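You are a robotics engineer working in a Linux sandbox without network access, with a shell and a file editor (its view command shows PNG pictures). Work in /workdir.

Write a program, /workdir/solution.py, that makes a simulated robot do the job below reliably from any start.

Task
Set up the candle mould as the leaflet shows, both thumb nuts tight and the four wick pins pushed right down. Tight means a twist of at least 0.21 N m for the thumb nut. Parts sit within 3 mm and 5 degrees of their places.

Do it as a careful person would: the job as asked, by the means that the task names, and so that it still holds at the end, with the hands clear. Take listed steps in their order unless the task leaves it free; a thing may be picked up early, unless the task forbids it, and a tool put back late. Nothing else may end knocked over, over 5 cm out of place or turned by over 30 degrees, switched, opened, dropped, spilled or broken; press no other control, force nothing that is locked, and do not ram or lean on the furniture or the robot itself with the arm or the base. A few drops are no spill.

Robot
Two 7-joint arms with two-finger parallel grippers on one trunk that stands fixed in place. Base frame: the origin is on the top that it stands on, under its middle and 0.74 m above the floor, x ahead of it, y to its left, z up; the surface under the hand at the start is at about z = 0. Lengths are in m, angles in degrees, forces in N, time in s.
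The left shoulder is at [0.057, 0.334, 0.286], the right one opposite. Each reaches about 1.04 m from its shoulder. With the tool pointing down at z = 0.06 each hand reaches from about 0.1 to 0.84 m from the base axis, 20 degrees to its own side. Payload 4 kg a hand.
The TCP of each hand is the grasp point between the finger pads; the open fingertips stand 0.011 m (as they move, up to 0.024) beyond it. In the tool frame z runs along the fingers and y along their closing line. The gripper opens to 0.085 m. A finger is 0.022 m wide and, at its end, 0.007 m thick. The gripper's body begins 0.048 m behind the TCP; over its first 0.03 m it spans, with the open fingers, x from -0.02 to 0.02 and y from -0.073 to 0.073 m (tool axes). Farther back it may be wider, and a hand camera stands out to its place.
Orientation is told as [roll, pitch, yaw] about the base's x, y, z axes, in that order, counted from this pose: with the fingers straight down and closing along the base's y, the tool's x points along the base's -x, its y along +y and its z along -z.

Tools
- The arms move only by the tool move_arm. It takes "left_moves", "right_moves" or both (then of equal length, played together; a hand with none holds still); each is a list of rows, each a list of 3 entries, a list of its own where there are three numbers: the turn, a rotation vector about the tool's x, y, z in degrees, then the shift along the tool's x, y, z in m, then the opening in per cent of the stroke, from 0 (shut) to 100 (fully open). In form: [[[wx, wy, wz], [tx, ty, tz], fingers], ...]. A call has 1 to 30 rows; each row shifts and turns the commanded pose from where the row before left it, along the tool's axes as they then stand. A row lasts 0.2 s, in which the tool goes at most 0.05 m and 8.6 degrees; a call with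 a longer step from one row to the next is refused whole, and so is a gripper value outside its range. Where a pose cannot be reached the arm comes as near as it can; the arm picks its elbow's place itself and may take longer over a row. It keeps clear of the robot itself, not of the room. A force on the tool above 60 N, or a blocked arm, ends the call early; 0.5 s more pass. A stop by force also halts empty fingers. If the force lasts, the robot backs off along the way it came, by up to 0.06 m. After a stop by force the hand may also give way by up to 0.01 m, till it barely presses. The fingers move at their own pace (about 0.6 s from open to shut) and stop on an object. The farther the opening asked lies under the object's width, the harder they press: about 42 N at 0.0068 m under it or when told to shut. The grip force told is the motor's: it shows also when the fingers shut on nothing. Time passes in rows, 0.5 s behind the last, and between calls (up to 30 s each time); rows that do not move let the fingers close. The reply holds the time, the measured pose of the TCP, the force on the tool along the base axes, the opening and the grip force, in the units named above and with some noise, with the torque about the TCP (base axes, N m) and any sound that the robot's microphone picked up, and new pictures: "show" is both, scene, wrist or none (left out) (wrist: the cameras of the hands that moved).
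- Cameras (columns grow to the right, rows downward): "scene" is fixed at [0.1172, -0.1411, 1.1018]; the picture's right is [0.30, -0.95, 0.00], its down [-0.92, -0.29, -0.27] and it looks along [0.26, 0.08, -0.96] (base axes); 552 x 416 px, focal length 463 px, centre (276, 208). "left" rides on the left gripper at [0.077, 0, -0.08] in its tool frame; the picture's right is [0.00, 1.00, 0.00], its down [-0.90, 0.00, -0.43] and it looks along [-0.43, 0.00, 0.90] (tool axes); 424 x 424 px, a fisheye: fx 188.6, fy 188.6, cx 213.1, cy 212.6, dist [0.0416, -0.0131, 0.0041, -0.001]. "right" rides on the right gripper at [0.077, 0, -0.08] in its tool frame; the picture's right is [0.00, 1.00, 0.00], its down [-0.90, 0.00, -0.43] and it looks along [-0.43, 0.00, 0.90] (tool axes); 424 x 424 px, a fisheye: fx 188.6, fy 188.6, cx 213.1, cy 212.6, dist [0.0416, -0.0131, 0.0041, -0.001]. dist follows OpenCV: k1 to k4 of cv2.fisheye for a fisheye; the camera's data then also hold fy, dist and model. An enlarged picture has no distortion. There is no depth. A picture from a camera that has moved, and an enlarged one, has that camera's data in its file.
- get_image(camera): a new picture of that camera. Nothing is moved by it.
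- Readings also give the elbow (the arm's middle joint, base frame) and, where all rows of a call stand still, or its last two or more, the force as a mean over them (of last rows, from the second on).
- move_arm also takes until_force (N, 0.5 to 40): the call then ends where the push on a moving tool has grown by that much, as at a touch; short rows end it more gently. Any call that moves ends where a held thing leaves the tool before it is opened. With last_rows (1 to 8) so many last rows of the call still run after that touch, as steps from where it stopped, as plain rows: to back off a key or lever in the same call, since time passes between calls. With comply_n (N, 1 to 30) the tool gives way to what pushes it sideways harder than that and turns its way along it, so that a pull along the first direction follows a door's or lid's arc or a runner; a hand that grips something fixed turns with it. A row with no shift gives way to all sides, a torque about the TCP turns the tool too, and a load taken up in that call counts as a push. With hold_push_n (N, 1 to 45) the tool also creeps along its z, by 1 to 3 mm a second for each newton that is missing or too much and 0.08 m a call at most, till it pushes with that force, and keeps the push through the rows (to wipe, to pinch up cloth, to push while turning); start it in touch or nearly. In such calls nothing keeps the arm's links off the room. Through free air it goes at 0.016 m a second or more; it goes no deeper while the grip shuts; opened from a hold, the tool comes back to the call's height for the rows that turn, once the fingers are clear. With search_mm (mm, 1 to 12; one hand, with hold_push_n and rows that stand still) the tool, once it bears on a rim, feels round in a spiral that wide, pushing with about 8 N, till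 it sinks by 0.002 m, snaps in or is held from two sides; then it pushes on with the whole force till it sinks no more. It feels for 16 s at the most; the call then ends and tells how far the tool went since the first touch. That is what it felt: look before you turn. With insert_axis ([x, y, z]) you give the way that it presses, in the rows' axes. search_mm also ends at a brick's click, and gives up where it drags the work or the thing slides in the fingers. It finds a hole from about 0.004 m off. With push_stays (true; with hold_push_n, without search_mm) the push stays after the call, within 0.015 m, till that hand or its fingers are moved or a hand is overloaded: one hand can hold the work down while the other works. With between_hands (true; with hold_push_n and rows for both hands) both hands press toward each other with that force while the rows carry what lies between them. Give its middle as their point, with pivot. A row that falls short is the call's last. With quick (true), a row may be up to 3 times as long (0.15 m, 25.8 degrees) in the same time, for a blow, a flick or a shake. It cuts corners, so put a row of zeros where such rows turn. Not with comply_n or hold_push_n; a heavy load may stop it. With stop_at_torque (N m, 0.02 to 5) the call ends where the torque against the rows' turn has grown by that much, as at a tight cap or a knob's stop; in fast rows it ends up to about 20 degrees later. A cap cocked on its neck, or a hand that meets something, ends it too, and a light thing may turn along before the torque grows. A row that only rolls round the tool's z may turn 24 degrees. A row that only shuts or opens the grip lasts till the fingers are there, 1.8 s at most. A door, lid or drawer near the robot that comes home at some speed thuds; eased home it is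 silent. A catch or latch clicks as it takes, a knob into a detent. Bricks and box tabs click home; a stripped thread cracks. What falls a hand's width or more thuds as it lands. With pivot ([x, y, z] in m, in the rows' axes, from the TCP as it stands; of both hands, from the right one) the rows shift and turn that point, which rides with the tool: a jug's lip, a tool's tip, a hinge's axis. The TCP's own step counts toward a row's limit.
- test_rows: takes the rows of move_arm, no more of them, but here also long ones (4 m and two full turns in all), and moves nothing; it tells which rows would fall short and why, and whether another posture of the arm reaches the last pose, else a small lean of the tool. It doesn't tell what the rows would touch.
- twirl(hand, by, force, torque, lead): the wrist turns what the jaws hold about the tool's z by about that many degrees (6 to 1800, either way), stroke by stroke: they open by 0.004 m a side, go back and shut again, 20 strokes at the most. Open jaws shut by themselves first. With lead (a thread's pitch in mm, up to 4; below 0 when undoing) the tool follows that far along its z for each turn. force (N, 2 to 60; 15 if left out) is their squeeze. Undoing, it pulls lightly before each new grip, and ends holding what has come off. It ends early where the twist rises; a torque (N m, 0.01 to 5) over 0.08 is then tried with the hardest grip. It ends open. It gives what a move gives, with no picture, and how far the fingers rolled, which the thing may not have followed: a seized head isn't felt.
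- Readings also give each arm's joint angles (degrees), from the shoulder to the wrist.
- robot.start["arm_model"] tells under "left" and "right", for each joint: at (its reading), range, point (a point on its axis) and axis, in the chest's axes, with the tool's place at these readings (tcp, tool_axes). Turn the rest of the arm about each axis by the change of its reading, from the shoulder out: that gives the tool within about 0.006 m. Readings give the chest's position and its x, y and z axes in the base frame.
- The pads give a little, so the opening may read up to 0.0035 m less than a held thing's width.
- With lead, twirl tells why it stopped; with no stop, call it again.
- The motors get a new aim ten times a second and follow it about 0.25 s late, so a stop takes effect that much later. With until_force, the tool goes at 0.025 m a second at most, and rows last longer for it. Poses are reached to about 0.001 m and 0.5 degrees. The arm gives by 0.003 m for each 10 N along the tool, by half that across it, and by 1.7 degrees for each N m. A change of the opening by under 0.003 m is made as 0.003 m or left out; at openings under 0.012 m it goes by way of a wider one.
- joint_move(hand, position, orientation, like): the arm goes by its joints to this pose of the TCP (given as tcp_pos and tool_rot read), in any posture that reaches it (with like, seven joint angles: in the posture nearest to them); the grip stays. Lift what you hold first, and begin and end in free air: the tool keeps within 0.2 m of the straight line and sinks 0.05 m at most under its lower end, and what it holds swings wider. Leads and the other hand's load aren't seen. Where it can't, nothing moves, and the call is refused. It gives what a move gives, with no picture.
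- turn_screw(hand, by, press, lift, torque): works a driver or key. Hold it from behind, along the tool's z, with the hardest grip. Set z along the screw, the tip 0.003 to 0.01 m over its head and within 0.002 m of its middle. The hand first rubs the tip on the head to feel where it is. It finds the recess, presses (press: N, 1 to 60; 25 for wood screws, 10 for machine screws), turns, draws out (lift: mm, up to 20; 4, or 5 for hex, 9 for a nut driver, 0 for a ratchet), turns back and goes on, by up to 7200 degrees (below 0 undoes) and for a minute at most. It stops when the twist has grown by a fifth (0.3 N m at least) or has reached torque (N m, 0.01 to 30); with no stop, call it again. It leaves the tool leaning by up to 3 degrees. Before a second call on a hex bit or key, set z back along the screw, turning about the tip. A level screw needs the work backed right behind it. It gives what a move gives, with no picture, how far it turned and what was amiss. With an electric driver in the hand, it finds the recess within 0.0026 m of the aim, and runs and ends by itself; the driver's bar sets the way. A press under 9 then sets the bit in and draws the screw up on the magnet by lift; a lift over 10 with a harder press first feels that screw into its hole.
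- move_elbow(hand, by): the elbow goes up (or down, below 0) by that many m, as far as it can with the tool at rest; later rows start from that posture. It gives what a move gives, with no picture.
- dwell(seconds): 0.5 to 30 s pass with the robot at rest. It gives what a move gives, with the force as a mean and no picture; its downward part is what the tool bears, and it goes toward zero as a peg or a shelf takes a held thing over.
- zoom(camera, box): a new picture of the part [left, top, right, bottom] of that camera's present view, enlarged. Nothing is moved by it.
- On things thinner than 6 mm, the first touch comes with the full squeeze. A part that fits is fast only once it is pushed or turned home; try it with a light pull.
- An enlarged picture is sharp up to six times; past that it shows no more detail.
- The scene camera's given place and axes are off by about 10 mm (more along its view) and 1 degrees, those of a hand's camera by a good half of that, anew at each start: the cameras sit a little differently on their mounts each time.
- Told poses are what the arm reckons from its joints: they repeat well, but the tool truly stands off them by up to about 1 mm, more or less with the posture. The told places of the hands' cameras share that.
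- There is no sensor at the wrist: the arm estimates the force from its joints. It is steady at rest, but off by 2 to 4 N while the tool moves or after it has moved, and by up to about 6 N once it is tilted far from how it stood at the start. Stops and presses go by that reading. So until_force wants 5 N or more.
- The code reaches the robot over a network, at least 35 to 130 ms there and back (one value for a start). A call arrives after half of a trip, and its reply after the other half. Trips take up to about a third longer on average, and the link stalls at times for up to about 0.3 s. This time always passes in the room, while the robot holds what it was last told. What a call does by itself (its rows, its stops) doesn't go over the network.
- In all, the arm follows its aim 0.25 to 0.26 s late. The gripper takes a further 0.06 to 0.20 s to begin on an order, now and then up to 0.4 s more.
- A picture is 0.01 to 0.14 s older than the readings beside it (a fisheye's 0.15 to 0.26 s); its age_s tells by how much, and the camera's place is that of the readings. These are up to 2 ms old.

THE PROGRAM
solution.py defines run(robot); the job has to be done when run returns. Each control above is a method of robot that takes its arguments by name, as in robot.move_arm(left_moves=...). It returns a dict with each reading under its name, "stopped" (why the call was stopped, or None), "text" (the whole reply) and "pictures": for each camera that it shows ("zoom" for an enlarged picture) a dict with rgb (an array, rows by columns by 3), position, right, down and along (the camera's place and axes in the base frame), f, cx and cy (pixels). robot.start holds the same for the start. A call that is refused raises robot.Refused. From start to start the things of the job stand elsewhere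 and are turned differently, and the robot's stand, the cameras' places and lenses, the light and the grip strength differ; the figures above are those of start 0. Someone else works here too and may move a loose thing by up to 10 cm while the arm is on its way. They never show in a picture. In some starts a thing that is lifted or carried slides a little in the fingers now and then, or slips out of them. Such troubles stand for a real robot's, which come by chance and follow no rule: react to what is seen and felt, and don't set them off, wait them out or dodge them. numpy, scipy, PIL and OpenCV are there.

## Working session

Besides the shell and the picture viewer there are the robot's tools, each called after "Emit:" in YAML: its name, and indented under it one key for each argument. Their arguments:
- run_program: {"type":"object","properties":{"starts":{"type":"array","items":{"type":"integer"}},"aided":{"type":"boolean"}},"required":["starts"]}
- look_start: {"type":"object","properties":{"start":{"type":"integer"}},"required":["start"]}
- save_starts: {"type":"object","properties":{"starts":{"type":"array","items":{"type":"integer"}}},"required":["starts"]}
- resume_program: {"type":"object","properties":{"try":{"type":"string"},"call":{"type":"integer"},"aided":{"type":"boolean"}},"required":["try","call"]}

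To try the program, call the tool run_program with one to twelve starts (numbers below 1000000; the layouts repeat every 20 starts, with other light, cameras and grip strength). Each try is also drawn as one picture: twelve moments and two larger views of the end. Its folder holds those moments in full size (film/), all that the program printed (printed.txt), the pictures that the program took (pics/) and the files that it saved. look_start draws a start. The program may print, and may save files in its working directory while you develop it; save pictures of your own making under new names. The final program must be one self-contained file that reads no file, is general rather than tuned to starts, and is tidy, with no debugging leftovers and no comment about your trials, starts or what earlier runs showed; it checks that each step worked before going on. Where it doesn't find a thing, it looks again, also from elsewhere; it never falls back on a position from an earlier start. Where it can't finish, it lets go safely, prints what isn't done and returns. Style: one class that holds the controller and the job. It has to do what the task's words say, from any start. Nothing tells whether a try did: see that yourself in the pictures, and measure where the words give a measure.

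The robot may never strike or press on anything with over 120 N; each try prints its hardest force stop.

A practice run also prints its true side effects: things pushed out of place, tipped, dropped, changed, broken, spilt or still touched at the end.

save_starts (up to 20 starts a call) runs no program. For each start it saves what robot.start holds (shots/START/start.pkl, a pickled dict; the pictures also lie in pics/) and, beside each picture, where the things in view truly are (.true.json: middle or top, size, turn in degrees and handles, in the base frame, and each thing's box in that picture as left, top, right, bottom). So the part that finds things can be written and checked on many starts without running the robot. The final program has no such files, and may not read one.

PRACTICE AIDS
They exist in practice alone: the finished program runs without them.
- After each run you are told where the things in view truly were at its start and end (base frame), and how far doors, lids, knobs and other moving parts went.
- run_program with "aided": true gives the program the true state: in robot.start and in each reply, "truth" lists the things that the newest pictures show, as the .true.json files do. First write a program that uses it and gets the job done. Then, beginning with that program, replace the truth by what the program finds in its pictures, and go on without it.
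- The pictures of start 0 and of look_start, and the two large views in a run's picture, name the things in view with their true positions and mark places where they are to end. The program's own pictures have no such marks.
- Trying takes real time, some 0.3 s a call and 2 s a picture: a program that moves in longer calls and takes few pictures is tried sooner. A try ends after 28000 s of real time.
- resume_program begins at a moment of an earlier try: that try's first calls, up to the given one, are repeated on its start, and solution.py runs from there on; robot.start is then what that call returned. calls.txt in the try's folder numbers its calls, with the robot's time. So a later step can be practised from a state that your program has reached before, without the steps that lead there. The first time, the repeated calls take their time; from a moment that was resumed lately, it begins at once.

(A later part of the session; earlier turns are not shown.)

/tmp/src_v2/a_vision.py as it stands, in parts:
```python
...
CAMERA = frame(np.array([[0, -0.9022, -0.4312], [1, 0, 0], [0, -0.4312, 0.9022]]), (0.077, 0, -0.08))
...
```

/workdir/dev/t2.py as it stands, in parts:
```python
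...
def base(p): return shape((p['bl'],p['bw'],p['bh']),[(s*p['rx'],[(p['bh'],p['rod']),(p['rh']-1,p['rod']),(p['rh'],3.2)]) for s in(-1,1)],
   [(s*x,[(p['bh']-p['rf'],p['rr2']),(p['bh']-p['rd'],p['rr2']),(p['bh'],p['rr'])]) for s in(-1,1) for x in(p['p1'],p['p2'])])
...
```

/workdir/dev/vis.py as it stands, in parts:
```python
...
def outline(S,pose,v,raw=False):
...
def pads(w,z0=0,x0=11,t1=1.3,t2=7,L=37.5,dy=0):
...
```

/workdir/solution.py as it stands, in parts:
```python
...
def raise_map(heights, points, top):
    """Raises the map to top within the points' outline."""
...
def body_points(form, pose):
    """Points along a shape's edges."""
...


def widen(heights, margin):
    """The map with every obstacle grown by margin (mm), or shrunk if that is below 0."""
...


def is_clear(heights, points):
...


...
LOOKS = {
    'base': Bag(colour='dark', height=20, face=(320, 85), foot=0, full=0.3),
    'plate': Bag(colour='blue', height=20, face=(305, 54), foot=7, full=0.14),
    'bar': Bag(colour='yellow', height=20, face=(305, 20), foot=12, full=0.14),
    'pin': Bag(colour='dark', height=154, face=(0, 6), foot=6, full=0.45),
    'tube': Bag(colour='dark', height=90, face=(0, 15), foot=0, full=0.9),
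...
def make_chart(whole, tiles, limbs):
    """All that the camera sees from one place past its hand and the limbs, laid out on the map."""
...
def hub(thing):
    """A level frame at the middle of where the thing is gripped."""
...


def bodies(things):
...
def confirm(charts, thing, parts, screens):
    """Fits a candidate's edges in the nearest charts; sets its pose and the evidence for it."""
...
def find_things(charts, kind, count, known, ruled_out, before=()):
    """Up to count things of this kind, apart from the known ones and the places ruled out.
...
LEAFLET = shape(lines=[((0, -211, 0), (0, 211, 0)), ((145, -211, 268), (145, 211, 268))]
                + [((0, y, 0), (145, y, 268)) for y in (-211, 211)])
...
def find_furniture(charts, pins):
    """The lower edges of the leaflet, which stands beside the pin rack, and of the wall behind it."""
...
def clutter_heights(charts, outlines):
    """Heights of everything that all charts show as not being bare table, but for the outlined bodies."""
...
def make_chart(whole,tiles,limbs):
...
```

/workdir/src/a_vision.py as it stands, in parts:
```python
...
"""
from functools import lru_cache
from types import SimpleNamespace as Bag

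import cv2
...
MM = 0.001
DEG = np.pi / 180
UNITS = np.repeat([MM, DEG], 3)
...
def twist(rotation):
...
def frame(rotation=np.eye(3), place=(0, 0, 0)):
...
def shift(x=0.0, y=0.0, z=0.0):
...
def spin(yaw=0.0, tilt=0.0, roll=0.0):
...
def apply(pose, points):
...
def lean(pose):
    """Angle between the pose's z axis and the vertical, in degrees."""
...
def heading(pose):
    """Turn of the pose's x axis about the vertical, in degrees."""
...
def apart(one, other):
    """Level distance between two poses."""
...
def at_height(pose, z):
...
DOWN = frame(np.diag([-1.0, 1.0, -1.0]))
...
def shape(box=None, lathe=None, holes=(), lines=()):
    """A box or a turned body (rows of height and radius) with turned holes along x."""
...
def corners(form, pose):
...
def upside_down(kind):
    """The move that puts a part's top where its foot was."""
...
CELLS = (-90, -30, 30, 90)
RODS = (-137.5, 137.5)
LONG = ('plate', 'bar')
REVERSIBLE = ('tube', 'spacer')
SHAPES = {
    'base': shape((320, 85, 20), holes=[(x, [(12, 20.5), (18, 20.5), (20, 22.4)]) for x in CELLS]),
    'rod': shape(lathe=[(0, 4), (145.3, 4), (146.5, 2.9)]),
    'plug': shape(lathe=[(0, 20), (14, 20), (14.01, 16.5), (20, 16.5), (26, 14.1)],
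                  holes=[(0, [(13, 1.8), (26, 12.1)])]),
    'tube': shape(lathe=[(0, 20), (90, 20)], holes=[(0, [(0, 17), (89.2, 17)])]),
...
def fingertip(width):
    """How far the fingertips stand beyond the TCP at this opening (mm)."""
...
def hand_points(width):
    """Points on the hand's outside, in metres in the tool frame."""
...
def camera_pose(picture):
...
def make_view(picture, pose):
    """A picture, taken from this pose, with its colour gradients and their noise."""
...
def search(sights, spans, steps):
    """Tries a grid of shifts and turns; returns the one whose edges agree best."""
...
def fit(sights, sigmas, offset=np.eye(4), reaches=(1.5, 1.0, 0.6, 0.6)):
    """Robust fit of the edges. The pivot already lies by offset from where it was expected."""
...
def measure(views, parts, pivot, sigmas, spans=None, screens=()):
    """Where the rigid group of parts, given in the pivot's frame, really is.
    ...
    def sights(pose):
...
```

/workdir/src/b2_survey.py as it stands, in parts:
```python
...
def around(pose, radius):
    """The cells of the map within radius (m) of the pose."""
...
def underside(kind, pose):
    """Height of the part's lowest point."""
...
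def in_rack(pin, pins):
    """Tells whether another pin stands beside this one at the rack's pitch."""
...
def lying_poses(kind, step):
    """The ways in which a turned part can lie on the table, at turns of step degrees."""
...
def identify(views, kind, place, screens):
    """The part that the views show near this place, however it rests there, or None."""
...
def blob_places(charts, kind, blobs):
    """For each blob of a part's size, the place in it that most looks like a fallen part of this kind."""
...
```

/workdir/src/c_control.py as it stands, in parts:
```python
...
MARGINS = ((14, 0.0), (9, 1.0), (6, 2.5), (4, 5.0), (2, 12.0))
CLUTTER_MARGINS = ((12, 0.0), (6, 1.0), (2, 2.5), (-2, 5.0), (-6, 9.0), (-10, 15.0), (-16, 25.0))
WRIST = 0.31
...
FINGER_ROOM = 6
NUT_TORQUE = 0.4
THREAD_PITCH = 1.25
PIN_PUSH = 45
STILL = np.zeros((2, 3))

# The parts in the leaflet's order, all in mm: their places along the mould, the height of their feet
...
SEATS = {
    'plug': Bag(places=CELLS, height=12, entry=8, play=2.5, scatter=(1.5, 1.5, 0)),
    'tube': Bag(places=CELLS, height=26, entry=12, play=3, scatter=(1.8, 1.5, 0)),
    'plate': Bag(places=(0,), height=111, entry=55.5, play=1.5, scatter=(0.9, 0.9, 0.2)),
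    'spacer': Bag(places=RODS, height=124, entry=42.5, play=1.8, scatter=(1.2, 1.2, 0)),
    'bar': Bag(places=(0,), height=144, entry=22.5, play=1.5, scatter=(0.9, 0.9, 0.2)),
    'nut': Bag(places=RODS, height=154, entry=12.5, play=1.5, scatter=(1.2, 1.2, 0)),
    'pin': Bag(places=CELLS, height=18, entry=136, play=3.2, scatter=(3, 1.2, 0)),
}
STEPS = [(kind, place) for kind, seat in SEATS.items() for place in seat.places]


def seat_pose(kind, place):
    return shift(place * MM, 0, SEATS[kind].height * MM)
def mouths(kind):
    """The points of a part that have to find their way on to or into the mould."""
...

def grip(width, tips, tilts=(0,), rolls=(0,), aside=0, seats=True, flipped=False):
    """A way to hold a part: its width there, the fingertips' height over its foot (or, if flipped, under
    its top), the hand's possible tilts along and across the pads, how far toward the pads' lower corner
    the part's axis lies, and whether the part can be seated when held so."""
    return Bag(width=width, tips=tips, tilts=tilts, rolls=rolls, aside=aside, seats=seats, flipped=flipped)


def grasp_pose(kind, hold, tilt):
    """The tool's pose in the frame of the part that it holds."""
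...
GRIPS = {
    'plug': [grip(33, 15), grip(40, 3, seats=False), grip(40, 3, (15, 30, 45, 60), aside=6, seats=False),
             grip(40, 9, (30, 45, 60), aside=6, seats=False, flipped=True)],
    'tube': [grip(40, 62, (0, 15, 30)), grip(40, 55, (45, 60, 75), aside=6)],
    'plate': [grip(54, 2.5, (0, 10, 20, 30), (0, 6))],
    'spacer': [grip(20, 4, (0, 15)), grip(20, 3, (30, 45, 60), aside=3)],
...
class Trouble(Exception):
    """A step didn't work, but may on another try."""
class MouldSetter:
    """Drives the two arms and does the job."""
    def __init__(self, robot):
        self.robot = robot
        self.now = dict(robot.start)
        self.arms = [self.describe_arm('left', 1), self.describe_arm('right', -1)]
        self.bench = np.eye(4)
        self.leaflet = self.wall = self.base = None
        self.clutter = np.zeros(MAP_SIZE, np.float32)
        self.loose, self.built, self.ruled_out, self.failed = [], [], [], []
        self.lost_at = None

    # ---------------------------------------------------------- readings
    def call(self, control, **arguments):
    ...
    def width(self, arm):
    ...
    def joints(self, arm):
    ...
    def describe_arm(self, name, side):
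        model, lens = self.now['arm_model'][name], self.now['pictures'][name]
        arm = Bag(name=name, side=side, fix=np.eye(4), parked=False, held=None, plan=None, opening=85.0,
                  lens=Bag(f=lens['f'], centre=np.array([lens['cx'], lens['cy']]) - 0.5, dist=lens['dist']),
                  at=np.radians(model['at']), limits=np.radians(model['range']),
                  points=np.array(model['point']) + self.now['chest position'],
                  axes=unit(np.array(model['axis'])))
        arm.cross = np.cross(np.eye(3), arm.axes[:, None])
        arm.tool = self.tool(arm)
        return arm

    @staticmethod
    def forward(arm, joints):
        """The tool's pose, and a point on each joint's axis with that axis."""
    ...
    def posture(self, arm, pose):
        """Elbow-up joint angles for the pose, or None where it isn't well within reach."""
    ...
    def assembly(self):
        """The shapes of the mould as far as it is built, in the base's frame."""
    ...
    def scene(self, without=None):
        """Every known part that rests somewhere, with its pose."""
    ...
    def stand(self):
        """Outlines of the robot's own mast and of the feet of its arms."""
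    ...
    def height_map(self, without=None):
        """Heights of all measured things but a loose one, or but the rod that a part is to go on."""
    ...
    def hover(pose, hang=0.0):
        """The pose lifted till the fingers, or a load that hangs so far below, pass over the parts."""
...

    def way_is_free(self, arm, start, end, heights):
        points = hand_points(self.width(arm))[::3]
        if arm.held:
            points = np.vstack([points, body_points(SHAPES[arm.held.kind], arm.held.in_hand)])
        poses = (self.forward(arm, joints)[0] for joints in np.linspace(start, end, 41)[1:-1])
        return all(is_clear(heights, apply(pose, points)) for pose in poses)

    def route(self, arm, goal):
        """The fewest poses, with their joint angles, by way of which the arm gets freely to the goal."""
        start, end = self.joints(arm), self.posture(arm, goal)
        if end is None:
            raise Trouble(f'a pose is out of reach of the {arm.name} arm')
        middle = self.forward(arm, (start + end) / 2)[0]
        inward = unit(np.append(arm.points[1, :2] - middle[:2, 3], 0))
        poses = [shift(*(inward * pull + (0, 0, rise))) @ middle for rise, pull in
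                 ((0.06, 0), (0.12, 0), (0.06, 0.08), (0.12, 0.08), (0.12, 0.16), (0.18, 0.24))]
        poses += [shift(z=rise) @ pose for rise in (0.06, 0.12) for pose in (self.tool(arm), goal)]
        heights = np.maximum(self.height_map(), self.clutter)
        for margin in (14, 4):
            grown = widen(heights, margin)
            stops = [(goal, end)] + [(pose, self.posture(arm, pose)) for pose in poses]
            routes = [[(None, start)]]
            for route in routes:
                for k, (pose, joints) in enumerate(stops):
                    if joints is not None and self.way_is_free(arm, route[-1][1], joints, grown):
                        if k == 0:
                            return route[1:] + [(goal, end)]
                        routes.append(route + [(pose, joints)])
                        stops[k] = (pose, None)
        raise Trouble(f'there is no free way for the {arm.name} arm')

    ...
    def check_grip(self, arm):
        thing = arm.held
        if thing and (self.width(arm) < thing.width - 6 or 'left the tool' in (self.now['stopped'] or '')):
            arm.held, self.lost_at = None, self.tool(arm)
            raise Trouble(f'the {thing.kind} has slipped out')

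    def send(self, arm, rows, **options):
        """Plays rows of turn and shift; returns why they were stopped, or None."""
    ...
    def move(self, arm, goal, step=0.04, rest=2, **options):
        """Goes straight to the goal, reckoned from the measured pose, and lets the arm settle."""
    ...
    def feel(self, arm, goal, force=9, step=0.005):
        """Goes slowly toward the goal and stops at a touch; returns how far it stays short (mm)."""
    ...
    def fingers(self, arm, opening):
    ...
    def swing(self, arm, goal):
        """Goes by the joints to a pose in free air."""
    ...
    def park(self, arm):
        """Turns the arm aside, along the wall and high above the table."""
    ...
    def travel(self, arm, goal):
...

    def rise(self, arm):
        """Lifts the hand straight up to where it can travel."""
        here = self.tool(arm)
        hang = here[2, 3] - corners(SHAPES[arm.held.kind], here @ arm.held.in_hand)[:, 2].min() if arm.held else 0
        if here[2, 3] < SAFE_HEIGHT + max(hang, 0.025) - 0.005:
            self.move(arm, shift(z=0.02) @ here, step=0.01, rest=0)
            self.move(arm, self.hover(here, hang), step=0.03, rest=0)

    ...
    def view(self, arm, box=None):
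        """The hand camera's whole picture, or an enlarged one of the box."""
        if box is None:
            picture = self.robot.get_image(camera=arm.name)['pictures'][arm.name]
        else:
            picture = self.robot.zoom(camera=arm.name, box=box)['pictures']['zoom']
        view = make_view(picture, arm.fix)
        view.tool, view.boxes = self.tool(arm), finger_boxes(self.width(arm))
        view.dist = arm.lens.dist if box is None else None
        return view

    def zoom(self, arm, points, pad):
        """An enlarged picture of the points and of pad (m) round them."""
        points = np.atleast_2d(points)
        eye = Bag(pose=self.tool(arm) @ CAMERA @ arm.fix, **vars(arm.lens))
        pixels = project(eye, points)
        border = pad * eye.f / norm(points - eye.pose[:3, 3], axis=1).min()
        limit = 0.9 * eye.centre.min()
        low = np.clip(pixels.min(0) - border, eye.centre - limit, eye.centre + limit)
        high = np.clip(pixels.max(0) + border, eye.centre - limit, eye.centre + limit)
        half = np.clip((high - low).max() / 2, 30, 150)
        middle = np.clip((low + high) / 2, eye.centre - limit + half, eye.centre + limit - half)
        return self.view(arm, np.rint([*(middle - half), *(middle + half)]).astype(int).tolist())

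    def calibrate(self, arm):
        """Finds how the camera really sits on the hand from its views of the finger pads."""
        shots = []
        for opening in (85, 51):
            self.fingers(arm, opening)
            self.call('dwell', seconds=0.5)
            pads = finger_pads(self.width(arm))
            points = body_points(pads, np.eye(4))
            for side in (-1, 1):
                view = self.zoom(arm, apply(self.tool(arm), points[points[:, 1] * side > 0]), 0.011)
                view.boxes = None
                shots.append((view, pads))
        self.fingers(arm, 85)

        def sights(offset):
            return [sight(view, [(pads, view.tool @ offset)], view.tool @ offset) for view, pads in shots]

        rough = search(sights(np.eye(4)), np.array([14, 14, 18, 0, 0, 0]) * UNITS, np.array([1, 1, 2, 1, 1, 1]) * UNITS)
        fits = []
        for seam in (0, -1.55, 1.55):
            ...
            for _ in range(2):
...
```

```bash
cd /workdir && python - <<'E'
def sub(f,a,b):
    s=open(f).read(); assert s.count(a)==1,(f,a,s.count(a)); open(f,'w').write(s.replace(a,b))
def between(f,a,b,new):
    s=open(f).read(); i=s.index(a); j=s.index(b,i) if b else len(s); open(f,'w').write(s[:i]+new+s[j:])
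C='src/c_control.py'
sub(C,"'pin': Bag(places=CELLS, height=18, entry=136,","'pin': Bag(places=CELLS, height=19, entry=135,")
sub(C,'''        self.loose, self.built, self.ruled_out, self.failed = [], [], [], []
        self.lost_at = None
''','''        self.fixtures = None
        self.loose, self.built, self.placed = [], [], None
        self.ruled_out, self.looked_at, self.failed = [], [], []
        self.lost_at = np.eye(4)
''')
sub(C,'''side=side, fix=np.eye(4), parked=False''','''side=side, parked=False''')
sub(C,'''        arm.tool = self.tool(arm)
        return arm''','''        arm.tool = self.tool(arm)
        arm.mount = inv(arm.tool) @ camera_pose(lens)
        return arm''')
between(C,'    def way_is_free(','    def route(','''    def way_is_free(self, arm, start, end, heights):
        """Tells whether a joint move passes over the heights and keeps near enough to its straight line."""
        points = hand_points(self.width(arm))[::3]
        if arm.held:
            points = np.vstack([points, body_points(SHAPES[arm.held.kind], arm.held.in_hand)])
        poses = np.array([self.forward(arm, joints)[0] for joints in np.linspace(start, end, 41)])
        path = poses[:, :3, 3]
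        bulge = cKDTree(np.linspace(path[0], path[-1], 41)).query(path)[0].max()
        return bulge < 0.18 and path[:, 2].min() > path[[0, -1], 2].min() - 0.045 \\
            and all(is_clear(heights, apply(pose, points)) for pose in poses[1:-1])

''')
sub(C,'''        heights = np.maximum(self.height_map(), self.clutter)
        for margin in (14, 4):
            grown = widen(heights, margin)
''','''        heights = self.height_map()
        for margin, clutter_margin in ((14, 14), (4, 4), (4, -14)):
            grown = np.maximum(widen(heights, margin), widen(self.clutter, clutter_margin))
''')
sub(C,'''            arm.held, self.lost_at = None, self.tool(arm)
''','''            arm.held, self.lost_at, self.looked_at = None, self.tool(arm), []
''')
sub(C,'''    def rise(self, arm):
        """Lifts the hand straight up to where it can travel."""
        here = self.tool(arm)
        hang = here[2, 3] - corners(SHAPES[arm.held.kind], here @ arm.held.in_hand)[:, 2].min() if arm.held else 0
''','''    def go_over(self, place):
        """Brings an empty hand, as upright as it can be, over this place; returns its arm."""
        heights, options = widen(np.maximum(self.height_map(), self.clutter), 12), []
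        for arm, yaw, tilt in product(self.arms, range(0, 360, 30), (0, -20, -40)):
            pose = self.hover(shift(*place[:2]) @ spin(yaw, tilt) @ DOWN)
            low, high = self.posture(arm, shift(z=-0.04) @ pose), self.posture(arm, pose)
            if low is not None and high is not None and is_clear(heights, apply(pose, hand_points(85))):
                options.append((abs(high - self.joints(arm)).max() + abs(high[6]) + arm.parked - tilt, arm, pose))
        if not options:
            raise Trouble('no hand can get over a place')
        _, arm, pose = min(options, key=lambda option: option[0])
        self.travel(arm, pose)
        return arm

    def rise(self, arm):
        """Lifts the hand straight up to where it can travel."""
        here = self.tool(arm)
        hang = here[2, 3] - underside(arm.held.kind, here @ arm.held.in_hand) if arm.held else 0
''')
sub(C,'''        view = make_view(picture, arm.fix)''','''        view = make_view(picture, self.tool(arm) @ arm.mount)''')
sub(C,'''self.tool(arm) @ CAMERA @ arm.fix''','''self.tool(arm) @ arm.mount''')
sub(C,'''        """Finds how the camera really sits on the hand from its views of the finger pads."""''','''        """Finds how the camera really sits on the hand from its views of the finger pads; tells if it did."""''')
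between(C,'        rough = search(sights',None,'''        rough = search(sights(np.eye(4)), np.array([16, 16, 28, 0, 0, 0]) * UNITS, np.array([1, 1, 2, 1, 1, 1]) * UNITS)
        fits = []
        for seam in (0, -1.55, 1.55):
            offset = rough @ shift(y=seam * MM)
            for _ in range(2):
                found = fit(sights(offset), np.array([8, 8, 12, 0.7, 0.7, 0.7]) * UNITS, offset)
                offset = offset @ found.change
            fits.append((found.match, offset))
        match, offset = max(fits, key=lambda pair: pair[0])
        if match > 0.6:
            arm.mount = inv(offset) @ arm.mount
        return match > 0.8
''')
sub('src/a_vision.py','from functools import lru_cache\n','from functools import lru_cache\nfrom itertools import product\n')
E
cat > src/d_job.py <<'E'

    def locate(self, arm, thing, span):
        """Measures a loose thing within span (mm) of where it was; tells whether it is there."""
        form, long = SHAPES[thing.kind], thing.kind in LONG
        points, pivot = body_points(form, thing.pose), thing.pose if long else hub(thing)
        racked = thing.kind == 'pin' and lean(thing.pose) < 20
        reach = 0.2 if long else 0.025 if racked else 0.055
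        views = [self.zoom(arm, points[norm(points - pivot[:3, 3], axis=1) < reach], span * MM)]
        if long:
            views += [self.zoom(arm, apply(thing.pose, np.array([(0, 0, 0.01), (x, 0, 0.01)])), 0.03)
                      for x in (-0.12, 0.12)]
        tilt, yaw = 2 if racked else 0.1, 0.01 + 4 * np.sin(lean(thing.pose) * DEG)
        sigmas = (5, 5, 2, 3, 1, 3) if long else (5, 5, 0.3, tilt, tilt, yaw)
        spans = (span, span, 0, 0, 0, span / 5 if long else yaw)
        found = measure(views, [(form, inv(pivot) @ thing.pose)], pivot, sigmas, spans, self.scene(thing))
        if found.match < 0.5 or found.count < 15:
            return False
        thing.pose = (shift(*found.pose[:3, 3]) if racked else found.pose) @ inv(pivot) @ thing.pose
        return True

    def locate_base(self, arm, spots):
        """Measures the mould, with closer looks at the spots (its own mm)."""
        screens = bodies(self.loose)
        if arm.held:
            screens.append((SHAPES[arm.held.kind], self.tool(arm) @ arm.held.in_hand))
        views = [self.zoom(arm, corners(SHAPES['base'], self.base), 0.005)]
        views += [self.zoom(arm, apply(self.base, np.array(spot) * MM), 0.035) for spot in spots]
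        level = shift(*self.base[:2, 3]) @ spin(heading(self.base))
        found = measure(views, self.assembly(), level, (5, 5, 0.3, 0.002, 0.002, 2), (7, 7, 0, 0, 0, 1.5), screens)
        if found.match < 0.33 or found.count < 60:
            raise Trouble('the mould is not where it was')
        self.base = found.pose

    def look_in_hand(self, arm):
        """Measures how the held part sits between the fingers, searching ever wider if it has slid."""
        thing, tool = arm.held, self.tool(arm)
        form, pose = SHAPES[thing.kind], tool @ thing.in_hand
        points = body_points(form, pose)
        if thing.kind in LONG:
            points = points[apply(inv(tool), points)[:, 0] > -0.06]
        views = [self.zoom(arm, points, 0.008)]
        pivot = tool @ shift(z=(fingertip(thing.width) - 8) * MM)
        best = Bag(pose=pivot, match=0.35)
        for spans in (None, (3, 0, 4, 0, 3, 0), (8, 0, 14, 0, 14, 0)):
            found = measure(views, [(form, inv(pivot) @ pose)], pivot, (3, 0.3, 3, 0.5, 3, 0.4), spans, self.scene())
            if found.match > best.match + 0.1 and found.count > 25:
                best = found
            if best.match > 0.75:
                break
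        thing.in_hand = inv(tool) @ best.pose @ inv(pivot) @ pose

    def inspect(self, arm, kind, seat):
        """The pose of a part that has been let go at its seat, though perhaps not yet right down."""
        form, proud = SHAPES[kind], 6 * (kind in ('nut', 'pin'))
        pose = shift(z=proud * MM) @ self.base @ seat
        points = body_points(form, pose)
        views = [self.zoom(arm, points[points[:, 2] > points[:, 2].max() - 0.03], 0.008 + proud * MM)]
        found = measure(views, [(form, np.eye(4))], pose, (1.5, 1.5, 1 + proud, 0.3, 0.3, 0.2),
                        (2, 2, 1.4 * proud, 0, 0, 0), self.scene())
        return found.pose if found.match > 0.45 else None

    # ------------------------------------------------------------ survey

    def chart(self, arm):
        tiles = [self.view(arm, [left, top, left + 140, top + 140]) for top in (25, 135) for left in (20, 142, 264)]
        limbs = []
        for other in self.arms:
            pose, points, _ = self.forward(other, self.joints(other))
            chain = [points[1] * (1, 1, 0), points[1], points[3], apply(pose, (0, 0, -WRIST))]
            chain += [pose[:3, 3]] * (other is not arm)
            limbs += [point for ends in zip(chain, chain[1:]) for point in np.linspace(*ends, 12)]
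        return make_chart(self.view(arm), tiles, limbs)

    def go_and_chart(self, arm, ahead, left):
        """A chart from high above this place of the bench, or from as near as the arm can get."""
        wanted = at_height(self.bench @ shift(ahead, left), 0.42)
        way = self.home(arm)[:3, 3] - wanted[:3, 3]
        for part, yaw in product(np.arange(0, 1, 0.1), (45, 90, 0, 135, -45)):
            pose = shift(*(way * part)) @ wanted @ spin(yaw * arm.side) @ DOWN
            if self.posture(arm, pose) is not None:
                self.fingers(arm, 85)
                self.travel(arm, pose)
                return self.chart(arm)
        raise Trouble(f'the {arm.name} arm cannot look there')

    @staticmethod
    def home(arm):
        return shift(0.25, 0.19 * arm.side, 0.42) @ spin(0, -10) @ DOWN

    def first_look(self):
        """Raises both hands, calibrates their cameras and finds how the bench lies before the robot."""
        for arm in self.arms:
            self.move(arm, self.home(arm), rest=0)
        for arm in self.arms:
            for yaw in (0, 40, 80):
                self.swing(arm, self.home(arm) @ spin(-yaw * arm.side))
                if self.calibrate(arm):
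                    break
        charts = [self.chart(arm) for arm in self.arms]
        for kind, behind in (('bar', 0.0), ('base', 0.1)):
            for thing in find_things(charts, kind, 1, [], []):
                self.bench = shift(*thing.pose[:2, 3]) @ spin(heading(thing.pose) % 180 - 90) @ shift(behind)
                self.wall = self.bench @ shift(x=0.17)
                return charts
        self.bench = shift(x=0.3)
        return charts

    def missing(self, kind):
        """How many parts of this kind are neither on the mould nor known to lie loose."""
        kinds = [other for other, _ in self.built] + [self.placed] + [thing.kind for thing in self.loose]
        return len(SEATS[kind].places) - kinds.count(kind)

    def survey(self, charts=()):
        """Looks from one place after another till the mould and all parts still to be fitted are found."""
        left, right = self.arms
        charts, busy, before = list(charts), self.busy_arm(), self.loose
        stations = [] if charts else [(left, -0.22, 0.15), (right, -0.22, -0.15)]
        stations += [(right, -0.06, -0.42), (left, -0.06, 0.4), (left, -0.3, 0.42), (left, -0.1, 0.08),
                     (left, 0.04, 0.26), (left, -0.34, 0.0), (right, -0.3, -0.36), (right, 0.02, -0.22),
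                     (right, -0.3, -0.05)]
        for arm, ahead, aside in (station for station in stations if station[0] is not busy):
            try:
                charts.append(self.go_and_chart(arm, ahead, aside))
            except Trouble:
                continue
            if len(charts) >= (2 if busy else 4) and self.find_base(charts):
                if busy or self.take_stock(charts, before):
                    break
        else:
            self.ruled_out = []
        if self.base is None:
            raise Trouble('the base is not to be seen')
        if self.fixtures is None:
            self.fixtures = widen(self.clutter, 6) > 0

    def find_base(self, charts):
        bases = find_things(charts, 'base', 1, [], [])
        if self.built:
            bases = [confirm(charts, Bag(kind='base', pose=pose, contrast=1), self.assembly(), ())
                     for pose in [self.base] + [base.pose @ spin(yaw) for base in bases for yaw in (0, 180)]]
            bases = [base for base in bases if base.match > 0.45]
        if bases:
            pose = max(bases, key=lambda base: base.match).pose
            self.base = pose @ spin(180 * (self.base is not None and pose[:3, 0] @ self.base[:3, 0] < 0))
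        return bool(bases)

    def take_stock(self, charts, before):
        """Finds the loose parts and the obstacles in the charts; tells whether all parts are there.

        After the first survey, a turned part in a new place may have fallen there and gets a close look.
        """
        self.loose, suspects = [thing for thing in self.loose if thing.examined], []
        for kind in filter(self.missing, list(LOOKS)[1:]):
            known = [Bag(kind='base', pose=self.base)] + self.loose
            for thing in find_things(charts, kind, self.missing(kind), known, self.ruled_out, before):
                sure = self.fixtures is None or thing.familiar or kind in LONG
                (self.loose if sure else suspects).append(thing)
        pins = [thing for thing in self.loose if thing.kind == 'pin']
        pins = [pin for pin in pins if in_rack(pin, pins)]
        if self.leaflet is None and len(pins) > 2:
            self.leaflet, self.wall = find_furniture(charts, pins)
            self.bench[:3, :3] = self.wall[:3, :3]
        self.map_clutter(charts)
        for kind in filter(self.missing, SEATS):
            if self.fixtures is not None and kind not in LONG:
                self.hunt(charts, kind, suspects + before)
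        return not any(map(self.missing, SEATS))

    def map_clutter(self, charts):
        """Maps what is neither table nor known; the stands that the parts come on are low."""
        outlines = [body_points(form, pose) for form, pose in self.scene()] + self.stand()
        if self.leaflet is not None:
            outlines.append(body_points(LEAFLET, self.leaflet))
        self.clutter = clutter_heights(charts, outlines)
        for thing in self.loose:
            if thing.kind in STANDS:
                radius, top = STANDS[thing.kind]
                np.minimum(self.clutter, top, out=self.clutter, where=around(thing.pose, radius))

    def hunt(self, charts, kind, suspects):
        """Looks closely at the likeliest places for a missing part, and notes it however it lies."""
        places = [hub(thing)[:3, 3] for thing in suspects if thing.kind == kind]
        for blobs in ((self.clutter > 0) & ~self.fixtures, self.clutter > 0):
            places += sorted(blob_places(charts, kind, blobs), key=lambda place: apart(shift(*place), self.lost_at))
        looks = 0
        for place in places:
            done = self.looked_at + [(kind, hub(thing)) for thing in self.loose]
            if any(other == kind and apart(shift(*place), pose) < 0.015 for other, pose in done):
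                continue
            self.looked_at.append((kind, shift(*place)))
            try:
                arm = self.go_over(place)
            except Trouble:
                continue
            self.fingers(arm, 85)
            thing, looks = identify([self.zoom(arm, place, 0.065)], kind, place, self.scene()), looks + 1
            if thing and all(apart(hub(thing), hub(other)) > 0.012 for other in self.loose):
                self.loose.append(thing)
                self.map_clutter(charts)
            if looks > 3 or not self.missing(kind):
                return

    # ---------------------------------------------------------- planning

    def ladders(self, thing):
        """Maps of the obstacles round a thing, ever less grown, each with the cost of needing it."""
        return [[(widen(heights, margin), cost) for margin, cost in margins]
                for heights, margins in ((self.height_map(thing), MARGINS), (self.clutter, CLUTTER_MARGINS))]

    def reaches(self, kind, pose, grasp, hold, ladders, rolls):
        """The ways in which the arms can hold a part at this pose; each has a cost."""
        opened = np.vstack([hand_points(hold.width), hand_points(hold.width + 2 * FINGER_ROOM)])
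        middle, ways = shift(z=SHAPES[kind].size[2] / 2 * MM), []
        for yaw, roll in product(range(0, 360, 180 if kind in LONG else 10), both_ways(rolls)):
            turned = spin(yaw) @ middle @ spin(0, 0, roll) @ inv(middle)
            tool = pose @ turned @ grasp
            if not all(is_clear(ladder[-1][0], apply(tool, opened[::9])) for ladder in ladders):
                continue
            above = self.hover(tool, tool[2, 3] - underside(kind, pose))
            postures = [(arm, self.posture(arm, tool), self.posture(arm, above)) for arm in self.arms]
            postures = [(arm, low, high) for arm, low, high in postures
                        if low is not None and high is not None and abs(high - low).max() < 1.5]
            points = apply(tool, opened if postures else opened[:1])
            squeeze = sum(next((cost for grown, cost in ladder if is_clear(grown, points)), np.inf)
                          for ladder in ladders)
            for arm, low, high in postures if squeeze < np.inf else ():
                repeats = sum(arm is other and apart(tool, tried) < 0.03 and norm(twist(inv(tool) @ tried)) < 0.4
                              for other, tried in self.failed)
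                ways.append(Bag(arm=arm, turned=turned, tool=tool, above=above, joints=high,
                                cost=squeeze + abs(roll) / 4 + 10 * repeats + 2 * (abs(low[6]) > 2.6)))
        return ways

    def can_pick(self, thing, limit=np.inf):
        """Tells whether some grip gets at the thing for less than this cost."""
        ladders, kind = self.ladders(thing), thing.kind
        return any(way.cost < limit for ends in either_end(thing) for hold in GRIPS[kind]
                   for tilt in both_ways(hold.tilts) for way in
                   self.reaches(kind, thing.pose @ ends, grasp_pose(kind, hold, tilt), hold, ladders, hold.rolls))

    def plan(self, things, goal, seating):
        """The best way to bring one of the things to the goal pose, or None."""
        kind, best = things[0].kind, None
        around_goal = self.ladders(Bag(pose=goal))
        choices = [(thing, ends, ladders) for thing in things for ladders in [self.ladders(thing)]
                   for ends in either_end(thing)]
        holds = [(tilt, hold) for hold in GRIPS[kind] if hold.seats or not seating for tilt in both_ways(hold.tilts)]
        for tilt, hold in sorted(holds, key=lambda pair: abs(pair[0])):
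            if best and best.cost < abs(tilt) / 5 + 2 * (tilt != best.tilt):
                continue
            grasp = grasp_pose(kind, hold, tilt)
            puts = self.reaches(kind, goal, grasp, hold, around_goal, (0,))
            for thing, ends, ladders in choices if puts else ():
                for pick in self.reaches(kind, thing.pose @ ends, grasp, hold, ladders, hold.rolls):
                    arm = pick.arm
                    approach = abs(pick.joints - self.joints(arm)).max() / 3 + 0.7 * arm.parked
                    for put in (put for put in puts if put.arm is arm):
                        cost = abs(tilt) / 5 + pick.cost + put.cost + approach + abs(put.joints - pick.joints).max() / 3
                        cost += abs(put.joints[6]) * (kind == 'nut')
                        if best is None or cost < best.cost:
                            best = Bag(cost=cost, arm=arm, thing=thing, hold=hold, tilt=tilt, grasp=grasp, pick=pick,
                                       turned=ends @ pick.turned, put=put, spot=None if seating else goal)
        return best

    def open_spots(self, kind, rests, near, shun):
        """Well spread poses on open table for a part, the nearest to the poses near first."""
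        heights = widen(np.maximum(self.height_map(), self.clutter), 26 if kind in LONG else 45)
        for pose, size in [(self.base, (380, 200, 1))] + [(hub(thing), (260, 260, 1)) for thing in shun]:
            raise_map(heights, corners(shape(size), pose), 1)
        spots = [at_height(self.bench @ shift(x, y), 0) @ rest
                 for rest, x, y in product(rests, np.arange(-0.32, 0.1, 0.04), np.arange(-0.5, 0.5, 0.04))]
        spots = [spot for spot in spots for outline in [body_points(SHAPES[kind], spot)[::5]]
                 if outline[:, 0].min() > 0.1 and is_clear(heights, outline * (1, 1, 0))]
        chosen = []
        for spot in sorted(spots, key=lambda spot: sum(apart(spot, pose) for pose in near)):
            if all(apart(spot, other) > 0.07 or norm(twist(inv(spot) @ other)) > 1 for other in chosen):
                chosen.append(spot)
        return chosen[:14]

    def plan_by_table(self, thing, seat, shun=()):
        """A way to set the thing down where the next grip brings it on toward its seat, or None.

        A part that cannot be stood up in one go is laid on its side first.
        """
        kind, plans = thing.kind, []
        upright = [spin(yaw) for yaw in (90, 45, 135, 0)] if kind in LONG else [np.eye(4)]
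        lying = [] if kind in LONG else [pose for pose in lying_poses(kind, 90) if lean(pose) < 100]
        for rests in [upright] * (kind != 'pin' and lean(thing.pose) < 135) + [lying]:
            for spot in self.open_spots(kind, rests, (seat, thing.pose), shun):
                seating = rests is upright or kind == 'pin'
                onward = self.plan([Bag(kind=kind, pose=spot)], seat if seating else shift(*spot[:2, 3]), seating)
                plan = onward and onward.pick.cost < 4 and self.plan([thing], spot, False)
                if plan:
                    plan.cost += onward.cost + 5
                    plans.append(plan)
                if len(plans) == 3:
                    break
            if plans:
                return min(plans, key=lambda plan: plan.cost)
        return None

    def plan_room(self, thing):
        """A way to move the loose neighbour that shuts the thing in, or None."""
        def distance(other):
            return norm((body_points(SHAPES[other.kind], other.pose) - hub(thing)[:3, 3])[:, :2], axis=1).min()

        loose = self.loose
        for other in sorted((other for other in loose if other is not thing and other.kind != 'pin'), key=distance)[:3]:
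            self.loose = [rest for rest in loose if rest is not other]
            helps, self.loose = self.can_pick(thing), loose
            plan = helps and self.plan_by_table(other, self.base @ seat_pose(other.kind, 0), [thing])
            if plan:
                return plan
        return None

    def choose(self, things, seat):
        """The best plan toward the seat: straight there, by way of the table, or by making room first."""
        plans = [self.plan(things, seat, True)]
        for thing in things:
            if not any(plan and plan.cost < 14 + 10 * (plan.spot is not None) for plan in plans):
                plans.append(self.plan_by_table(thing, seat) if self.can_pick(thing) else None)
        for thing in things:
            if not any(plans):
                plans.append(self.plan_room(thing))
        if not any(plans):
            raise Trouble(f'no {things[0].kind} can be reached')
        return min(filter(None, plans), key=lambda plan: plan.cost)

    # ---------------------------------------------------------- handling

    def busy_arm(self):
        return next((arm for arm in self.arms if arm.held), None)

    def close_in(self, plan):
        """Brings the open fingers round the planned thing, measuring it on the way, and grips it."""
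        arm, thing, hold = plan.arm, plan.thing, plan.hold
        tips = apply(plan.pick.tool, hand_points(hold.width))[:, 2].min()
        over = max(body_points(SHAPES[thing.kind], thing.pose)[:, 2].max() - tips, 0) + 0.014
        for span, height in ((12, over), (5, 0)):
            if not self.locate(arm, thing, span):
                raise Trouble(f'the {thing.kind} is not where it was')
            goal = shift(z=height) @ thing.pose @ plan.turned @ plan.grasp
            if height:
                self.move(arm, at_height(goal, self.tool(arm)[2, 3]), rest=0)
            if self.feel(arm, goal, step=0.01 if height else 0.005) > 3:
                raise Trouble(f'the hand cannot get at the {thing.kind}')
        self.fingers(arm, 0)
        if abs(self.width(arm) - hold.width) > 4:
            self.fingers(arm, hold.width + 2 * FINGER_ROOM)
            raise Trouble(f'the {thing.kind} is not gripped properly')

    def fetch(self, plan):
        """Picks the planned thing up."""
        arm, thing = plan.arm, plan.thing
        self.failed.append((arm, plan.pick.tool))
        self.fingers(arm, plan.hold.width + 2 * FINGER_ROOM)
        self.travel(arm, self.hover(plan.pick.tool))
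        try:
            self.close_in(plan)
        except Trouble:
            thing.examined, self.looked_at = False, []
            self.ruled_out += [thing] * (thing.kind not in LONG)
            raise
        x, _, z = (inv(self.tool(arm)) @ thing.pose @ plan.turned)[:3, 3]
        thing.in_hand, thing.width = frame(plan.grasp[:3, :3].T, (x, 0, z)), self.width(arm)
        self.loose = [other for other in self.loose if other is not thing]
        self.failed.pop()
        arm.held, arm.plan = thing, plan
        self.rise(arm)

    def holding(self, arm, pose, height=0.0):
        """The tool's pose that holds the part height (mm) above this pose."""
        return shift(z=height * MM) @ pose @ inv(arm.held.in_hand)

    def offsets(self, arm, pose):
        """How far the held part's mouths are from where this pose would put them (mm)."""
        points = mouths(arm.held.kind)
        return (apply(self.tool(arm) @ arm.held.in_hand, points) - apply(pose, points)) / MM

    def release(self, arm):
        thing, arm.held = arm.held, None
        self.fingers(arm, thing.width + 2 * FINGER_ROOM - 2)

    def set_down(self, arm, spot):
        """Puts the held part down in this pose and withdraws the hand."""
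        thing, tool = arm.held, self.holding(arm, spot)
        self.travel(arm, self.hover(tool, tool[2, 3] - underside(thing.kind, spot)))
        self.look_in_hand(arm)
        self.feel(arm, self.holding(arm, spot, 8), step=0.01)
        self.feel(arm, self.holding(arm, spot, -4), 6, 0.003)
        thing.pose = shift(*self.offsets(arm, spot).mean(0)[:2] * MM) @ spot
        thing.examined = lean(spot) > 20
        self.release(arm)
        self.loose.append(thing)
        self.rise(arm)

    def take(self, kind, seat):
        """Gets a part of this kind into a grip that can seat it; returns the arm that holds it."""
        arm = self.busy_arm()
        if arm and arm.plan.spot is None:
            plan = arm.plan
            puts = self.reaches(kind, seat, plan.grasp, plan.hold, self.ladders(Bag(pose=seat)), (0,))
            plan.put = min((put for put in puts if put.arm is arm), key=lambda put: put.cost, default=None)
            if plan.put is None:
                self.put_back(arm)
        for _ in range(6):
            if not self.busy_arm():
                things = [thing for thing in self.loose if thing.kind == kind]
                if not things:
                    raise Trouble(f'no {kind} is to be seen')
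                self.fetch(self.choose(things, seat))
            arm = self.busy_arm()
            if arm.plan.spot is None:
                return arm
            self.set_down(arm, arm.plan.spot @ arm.plan.put.turned)
        raise Trouble(f'the {kind} cannot be gripped for its seat')

    def put_back(self, arm):
        self.set_down(arm, arm.held.pose @ arm.plan.turned)

    def look_ahead(self):
        """Moves parts to open places if the stack that is to grow on the base would shut them in."""
        for thing in [thing for thing in self.loose if thing.kind in ('plate', 'spacer', 'bar', 'nut')]:
            built, loose = self.built, self.loose
            self.built = STEPS[:STEPS.index((thing.kind, SEATS[thing.kind].places[0]))]
            self.loose = [other for other in loose if other.kind not in dict(self.built)]
            shut_in, self.built, self.loose = not self.can_pick(thing, 9), built, loose
            plan = shut_in and self.plan_by_table(thing, self.base @ seat_pose(thing.kind, 0))
            if plan:
                self.fetch(plan)
                self.set_down(plan.arm, plan.spot @ plan.put.turned)

    # ----------------------------------------------------------- fitting

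    def aim(self, arm, seat):
        """Brings the held part over its seat and measures both."""
        kind, entry, above = arm.held.kind, SEATS[arm.held.kind].entry, arm.plan.put.above
        if kind in LONG:
            poses = [shift(*(self.base[:3, 1] * side + (0, 0, 0.02))) @ above for side in (-0.1, 0.1)]
            poses = [pose for pose in poses if self.posture(arm, pose) is not None] or [above]
            self.travel(arm, min(poses, key=lambda pose: (inv(self.bench) @ pose)[0, 3]))
            self.look_in_hand(arm)
            self.locate_base(arm, [(x, 0, 150) for x in RODS])
            self.move(arm, self.holding(arm, self.base @ seat, entry + 30))
        else:
            spots = [seat[:3, 3] / MM + (0, 0, entry)]
            self.travel(arm, above)
            self.look_in_hand(arm)
            self.locate_base(arm, spots)
            if self.offsets(arm, self.base @ seat)[0, 2] > entry + 60:
                self.feel(arm, self.holding(arm, self.base @ seat, entry + 30), step=0.01)
                self.locate_base(arm, spots)

    def line_up(self, arm, goal, height):
        """Holds the part just above its way in, as exactly as the arm can."""
        self.feel(arm, self.holding(arm, goal, height + 5))
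        self.look_in_hand(arm)
        for _ in range(4):
            self.feel(arm, self.holding(arm, goal, height))
            if norm(self.offsets(arm, goal)[:, :2], axis=1).max() < 0.5:
                return

    def engage(self, arm, seat):
        """Starts the held part on its seat, shifting it after each miss; returns the pose that let it in."""
        kind, goal = arm.held.kind, self.base @ seat
        entry, play, probe = SEATS[kind].entry, SEATS[kind].play, 8 if kind in LONG else 6
        errors = np.random.default_rng().standard_t(5, (400, 3)) * SEATS[kind].scatter
        guesses = [goal @ shift(x * MM, y * MM) @ spin(yaw) for x, y, yaw in errors]
        places = np.array([apply(guess, mouths(kind))[:, :2] for guess in guesses])
        belief = np.ones(len(guesses))

        def chance(tried):
            return (1 + np.tanh((play - norm(places - tried, axis=2) / MM) / 0.6)) / 2

        for _ in range(9):
            self.line_up(arm, goal, entry + 3)
            tried = chance(apply(self.tool(arm) @ arm.held.in_hand, mouths(kind))[:, :2])
            for force in (7,) if kind in LONG else (7, 11):
                if self.feel(arm, self.holding(arm, goal, entry - probe), force, 0.003) < 1.5:
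                    break
            self.look_in_hand(arm)
            depths = entry - self.offsets(arm, goal)[:, 2]
            inside = depths > probe - 2.5
            if inside.all():
                return goal
            belief *= np.where(inside, tried, 1 - tried).prod(1) + 0.01
            goal = guesses[np.argmax([belief @ chance(place).prod(1) for place in places])]
            self.move(arm, shift(z=(depths.max() + 6) * MM) @ self.tool(arm), step=0.005, rest=0)
        raise Trouble(f'the {kind} does not go in')

    def lower(self, arm, goal, height):
        """Slides the engaged part down till it rests within height (mm) of the goal, working it if it sticks."""
        kind = arm.held.kind
        for attempt in range(4):
            if attempt > 1:
                path = [(0, 0, 0)] + [(np.cos(k) * attempt / 2, np.sin(k) * attempt / 2, -3) for k in range(8)] + [(0, 0, -3)]
                self.send(arm, [((0, 0, 0), way * MM @ self.tool(arm)[:3, :3]) for way in np.diff(path, axis=0)])
            self.feel(arm, self.holding(arm, goal, -5), 12 if attempt else 7, 0.004)
            self.look_in_hand(arm)
            heights = self.offsets(arm, goal)[:, 2]
            if heights.max() < height:
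                return
            if np.ptp(heights) > 5:
                self.feel(arm, self.holding(arm, goal, heights.max() + 2), 14)
        if self.feel(arm, self.holding(arm, goal, SEATS[kind].entry + 8), 14) > 5:
            self.release(arm)
        raise Trouble(f'the {kind} sticks above its seat')

    def twirl(self, arm, by):
        """Turns the nut between the fingers; tells whether it was tight from the start."""
        reply = self.call('twirl', hand=arm.name, by=by, force=20, torque=NUT_TORQUE, lead=np.sign(by) * THREAD_PITCH)
        arm.opening = self.width(arm)
        return 'torque asked' in reply['text'] and abs(reply['fingers rolled']) < 15

    def tighten(self, arm, seat):
        """Runs the nut that sits on its rod down till it is tight, backing it off if it binds on the way."""
        hold, tight = GRIPS['nut'][0], False
        self.fingers(arm, hold.width + 2 * FINGER_ROOM + 2)
        for _ in range(10):
            pose = self.inspect(arm, 'nut', seat)
            if pose is None:
                break
            if tight and (inv(self.base @ seat) @ pose)[2, 3] < 2.5 * MM:
                return
            goal = shift(*pose[:3, 3]) @ spin(heading(self.tool(arm) @ DOWN)) @ grasp_pose('nut', hold, 0)
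            if self.feel(arm, goal) > 3:
                break
            if tight:
                self.twirl(arm, -240)
            tight = self.twirl(arm, 1800)
        raise Trouble('the nut does not get tight')

    def press(self, arm, seat):
        """Presses a pin that stands in the mould right down with the shut fingertips."""
        grasp = grasp_pose('pin', grip(0, SHAPES['pin'].size[2]), 0)
        touch = shift(*(self.base @ seat)[:3, 3]) @ spin(heading(self.tool(arm) @ DOWN)) @ grasp
        self.move(arm, shift(z=0.025) @ touch, step=0.01, rest=0)
        self.fingers(arm, 0)
        self.feel(arm, shift(z=-0.008) @ touch, 15, 0.002)
        for _ in range(3):
            self.send(arm, [STILL] * 10, hold_push_n=PIN_PUSH)
            if abs(self.tool(arm)[2, 3] - touch[2, 3]) < 2 * MM:
                return
        raise Trouble('the pin does not go right down')

    def put_on(self, kind, seat):
        """Fetches a part and lets go of it on its seat; returns the arm that did."""
        arm = self.take(kind, self.base @ seat)
        seat = seat @ arm.plan.put.turned
        self.aim(arm, seat)
        self.placed = kind
        goal = self.engage(arm, seat)
        self.lower(arm, self.base @ seat if kind == 'pin' else goal, {'nut': 8.5, 'pin': 12}.get(kind, 3))
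        if kind == 'nut':
            arm.held = None
            self.twirl(arm, 360)
        else:
            self.release(arm)
        self.rise(arm)
        return arm

    def install(self, kind, place):
        """Fits one part of this kind at this place along the mould (mm), or finishes what a former try began."""
        seat, arm = seat_pose(kind, place), None
        if self.busy_arm() or not self.placed:
            self.placed = None
            arm = self.put_on(kind, seat)
        if arm is None or lean(self.tool(arm) @ DOWN) > 20 or self.inspect(arm, kind, seat) is None:
            arm = self.go_over((self.base @ seat)[:3, 3])
            self.fingers(arm, 85)
            self.locate_base(arm, [seat[:3, 3] / MM])
            if self.inspect(arm, kind, seat) is None:
                self.placed = None
                raise Trouble(f'the {kind} is not on its seat')
        if kind == 'nut':
            self.tighten(arm, seat)
        elif kind == 'pin':
            self.press(arm, seat)
        self.rise(arm)
        self.built.append((kind, place))
        self.placed, self.looked_at = None, []

    # ----------------------------------------------------------- the job

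    def persist(self, step, *arguments):
        """Does a step; after a mishap it withdraws, surveys the table anew and tries again."""
        for attempt in range(TRIES):
            try:
                if attempt:
                    for arm in self.arms:
                        self.rise(arm)
                    self.survey()
                return step(*arguments)
            except Trouble as trouble:
                last = trouble
        raise last

    def withdraw(self):
        """Puts back whatever a hand still holds and turns both arms aside."""
        for arm in self.arms:
            with suppress(Trouble):
                self.rise(arm)
                if arm.held:
                    self.put_back(arm)
        for arm in self.arms:
            with suppress(Trouble):
                self.park(arm)

    def work(self):
        try:
            self.survey(self.first_look())
            for kind, place in STEPS:
                if (kind, place) == ('tube', CELLS[0]):
                    self.persist(lambda: self.busy_arm() or self.look_ahead())
                self.persist(self.install, kind, place)
        except Trouble as trouble:
            left = [kind for kind, _ in STEPS[len(self.built):]]
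            print(f'Stopped: {trouble}. Not done:', ', '.join(f'{left.count(kind)} x {kind}' for kind in dict.fromkeys(left)))
        finally:
            self.withdraw()


def run(robot):
    MouldSetter(robot).work()
E
python - <<'E'
def sub(f,a,b):
    s=open(f).read(); assert s.count(a)==1,(f,a,s.count(a)); open(f,'w').write(s.replace(a,b))
C='/workdir/src/c_control.py'
sub('/workdir/src/a_vision.py','from functools import','from contextlib import suppress\nfrom functools import')
sub(C,'''PIN_PUSH = 45
''','''PIN_PUSH = 45
TRIES = 6
''')
sub(C,'''STEPS = [(kind, place) for kind, seat in SEATS.items() for place in seat.places]
''','''STEPS = [(kind, place) for kind, seat in SEATS.items() for place in seat.places]
# How far round a part the stand that it comes on may reach, and how high it is at most (m).
STANDS = {'pin': (0.05, 0.07), 'plate': (0.16, 0.02), 'bar': (0.12, 0.02)}
''')
sub(C,'''def grip(width,''','''def both_ways(angles):
    return sorted({sign * angle for angle in angles for sign in (-1, 1)}, key=abs)


def either_end(thing):
    """The moves that leave a thing as it lies but for which end counts as its foot."""
    return [np.eye(4)] + [upside_down(thing.kind)] * (thing.kind in REVERSIBLE and lean(thing.pose) > 20)


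def grip(width,''')
E
sh build.sh; python -m pyflakes solution.py 2>&1 | head
```

```text
python3.13: No module named pyflakes
```

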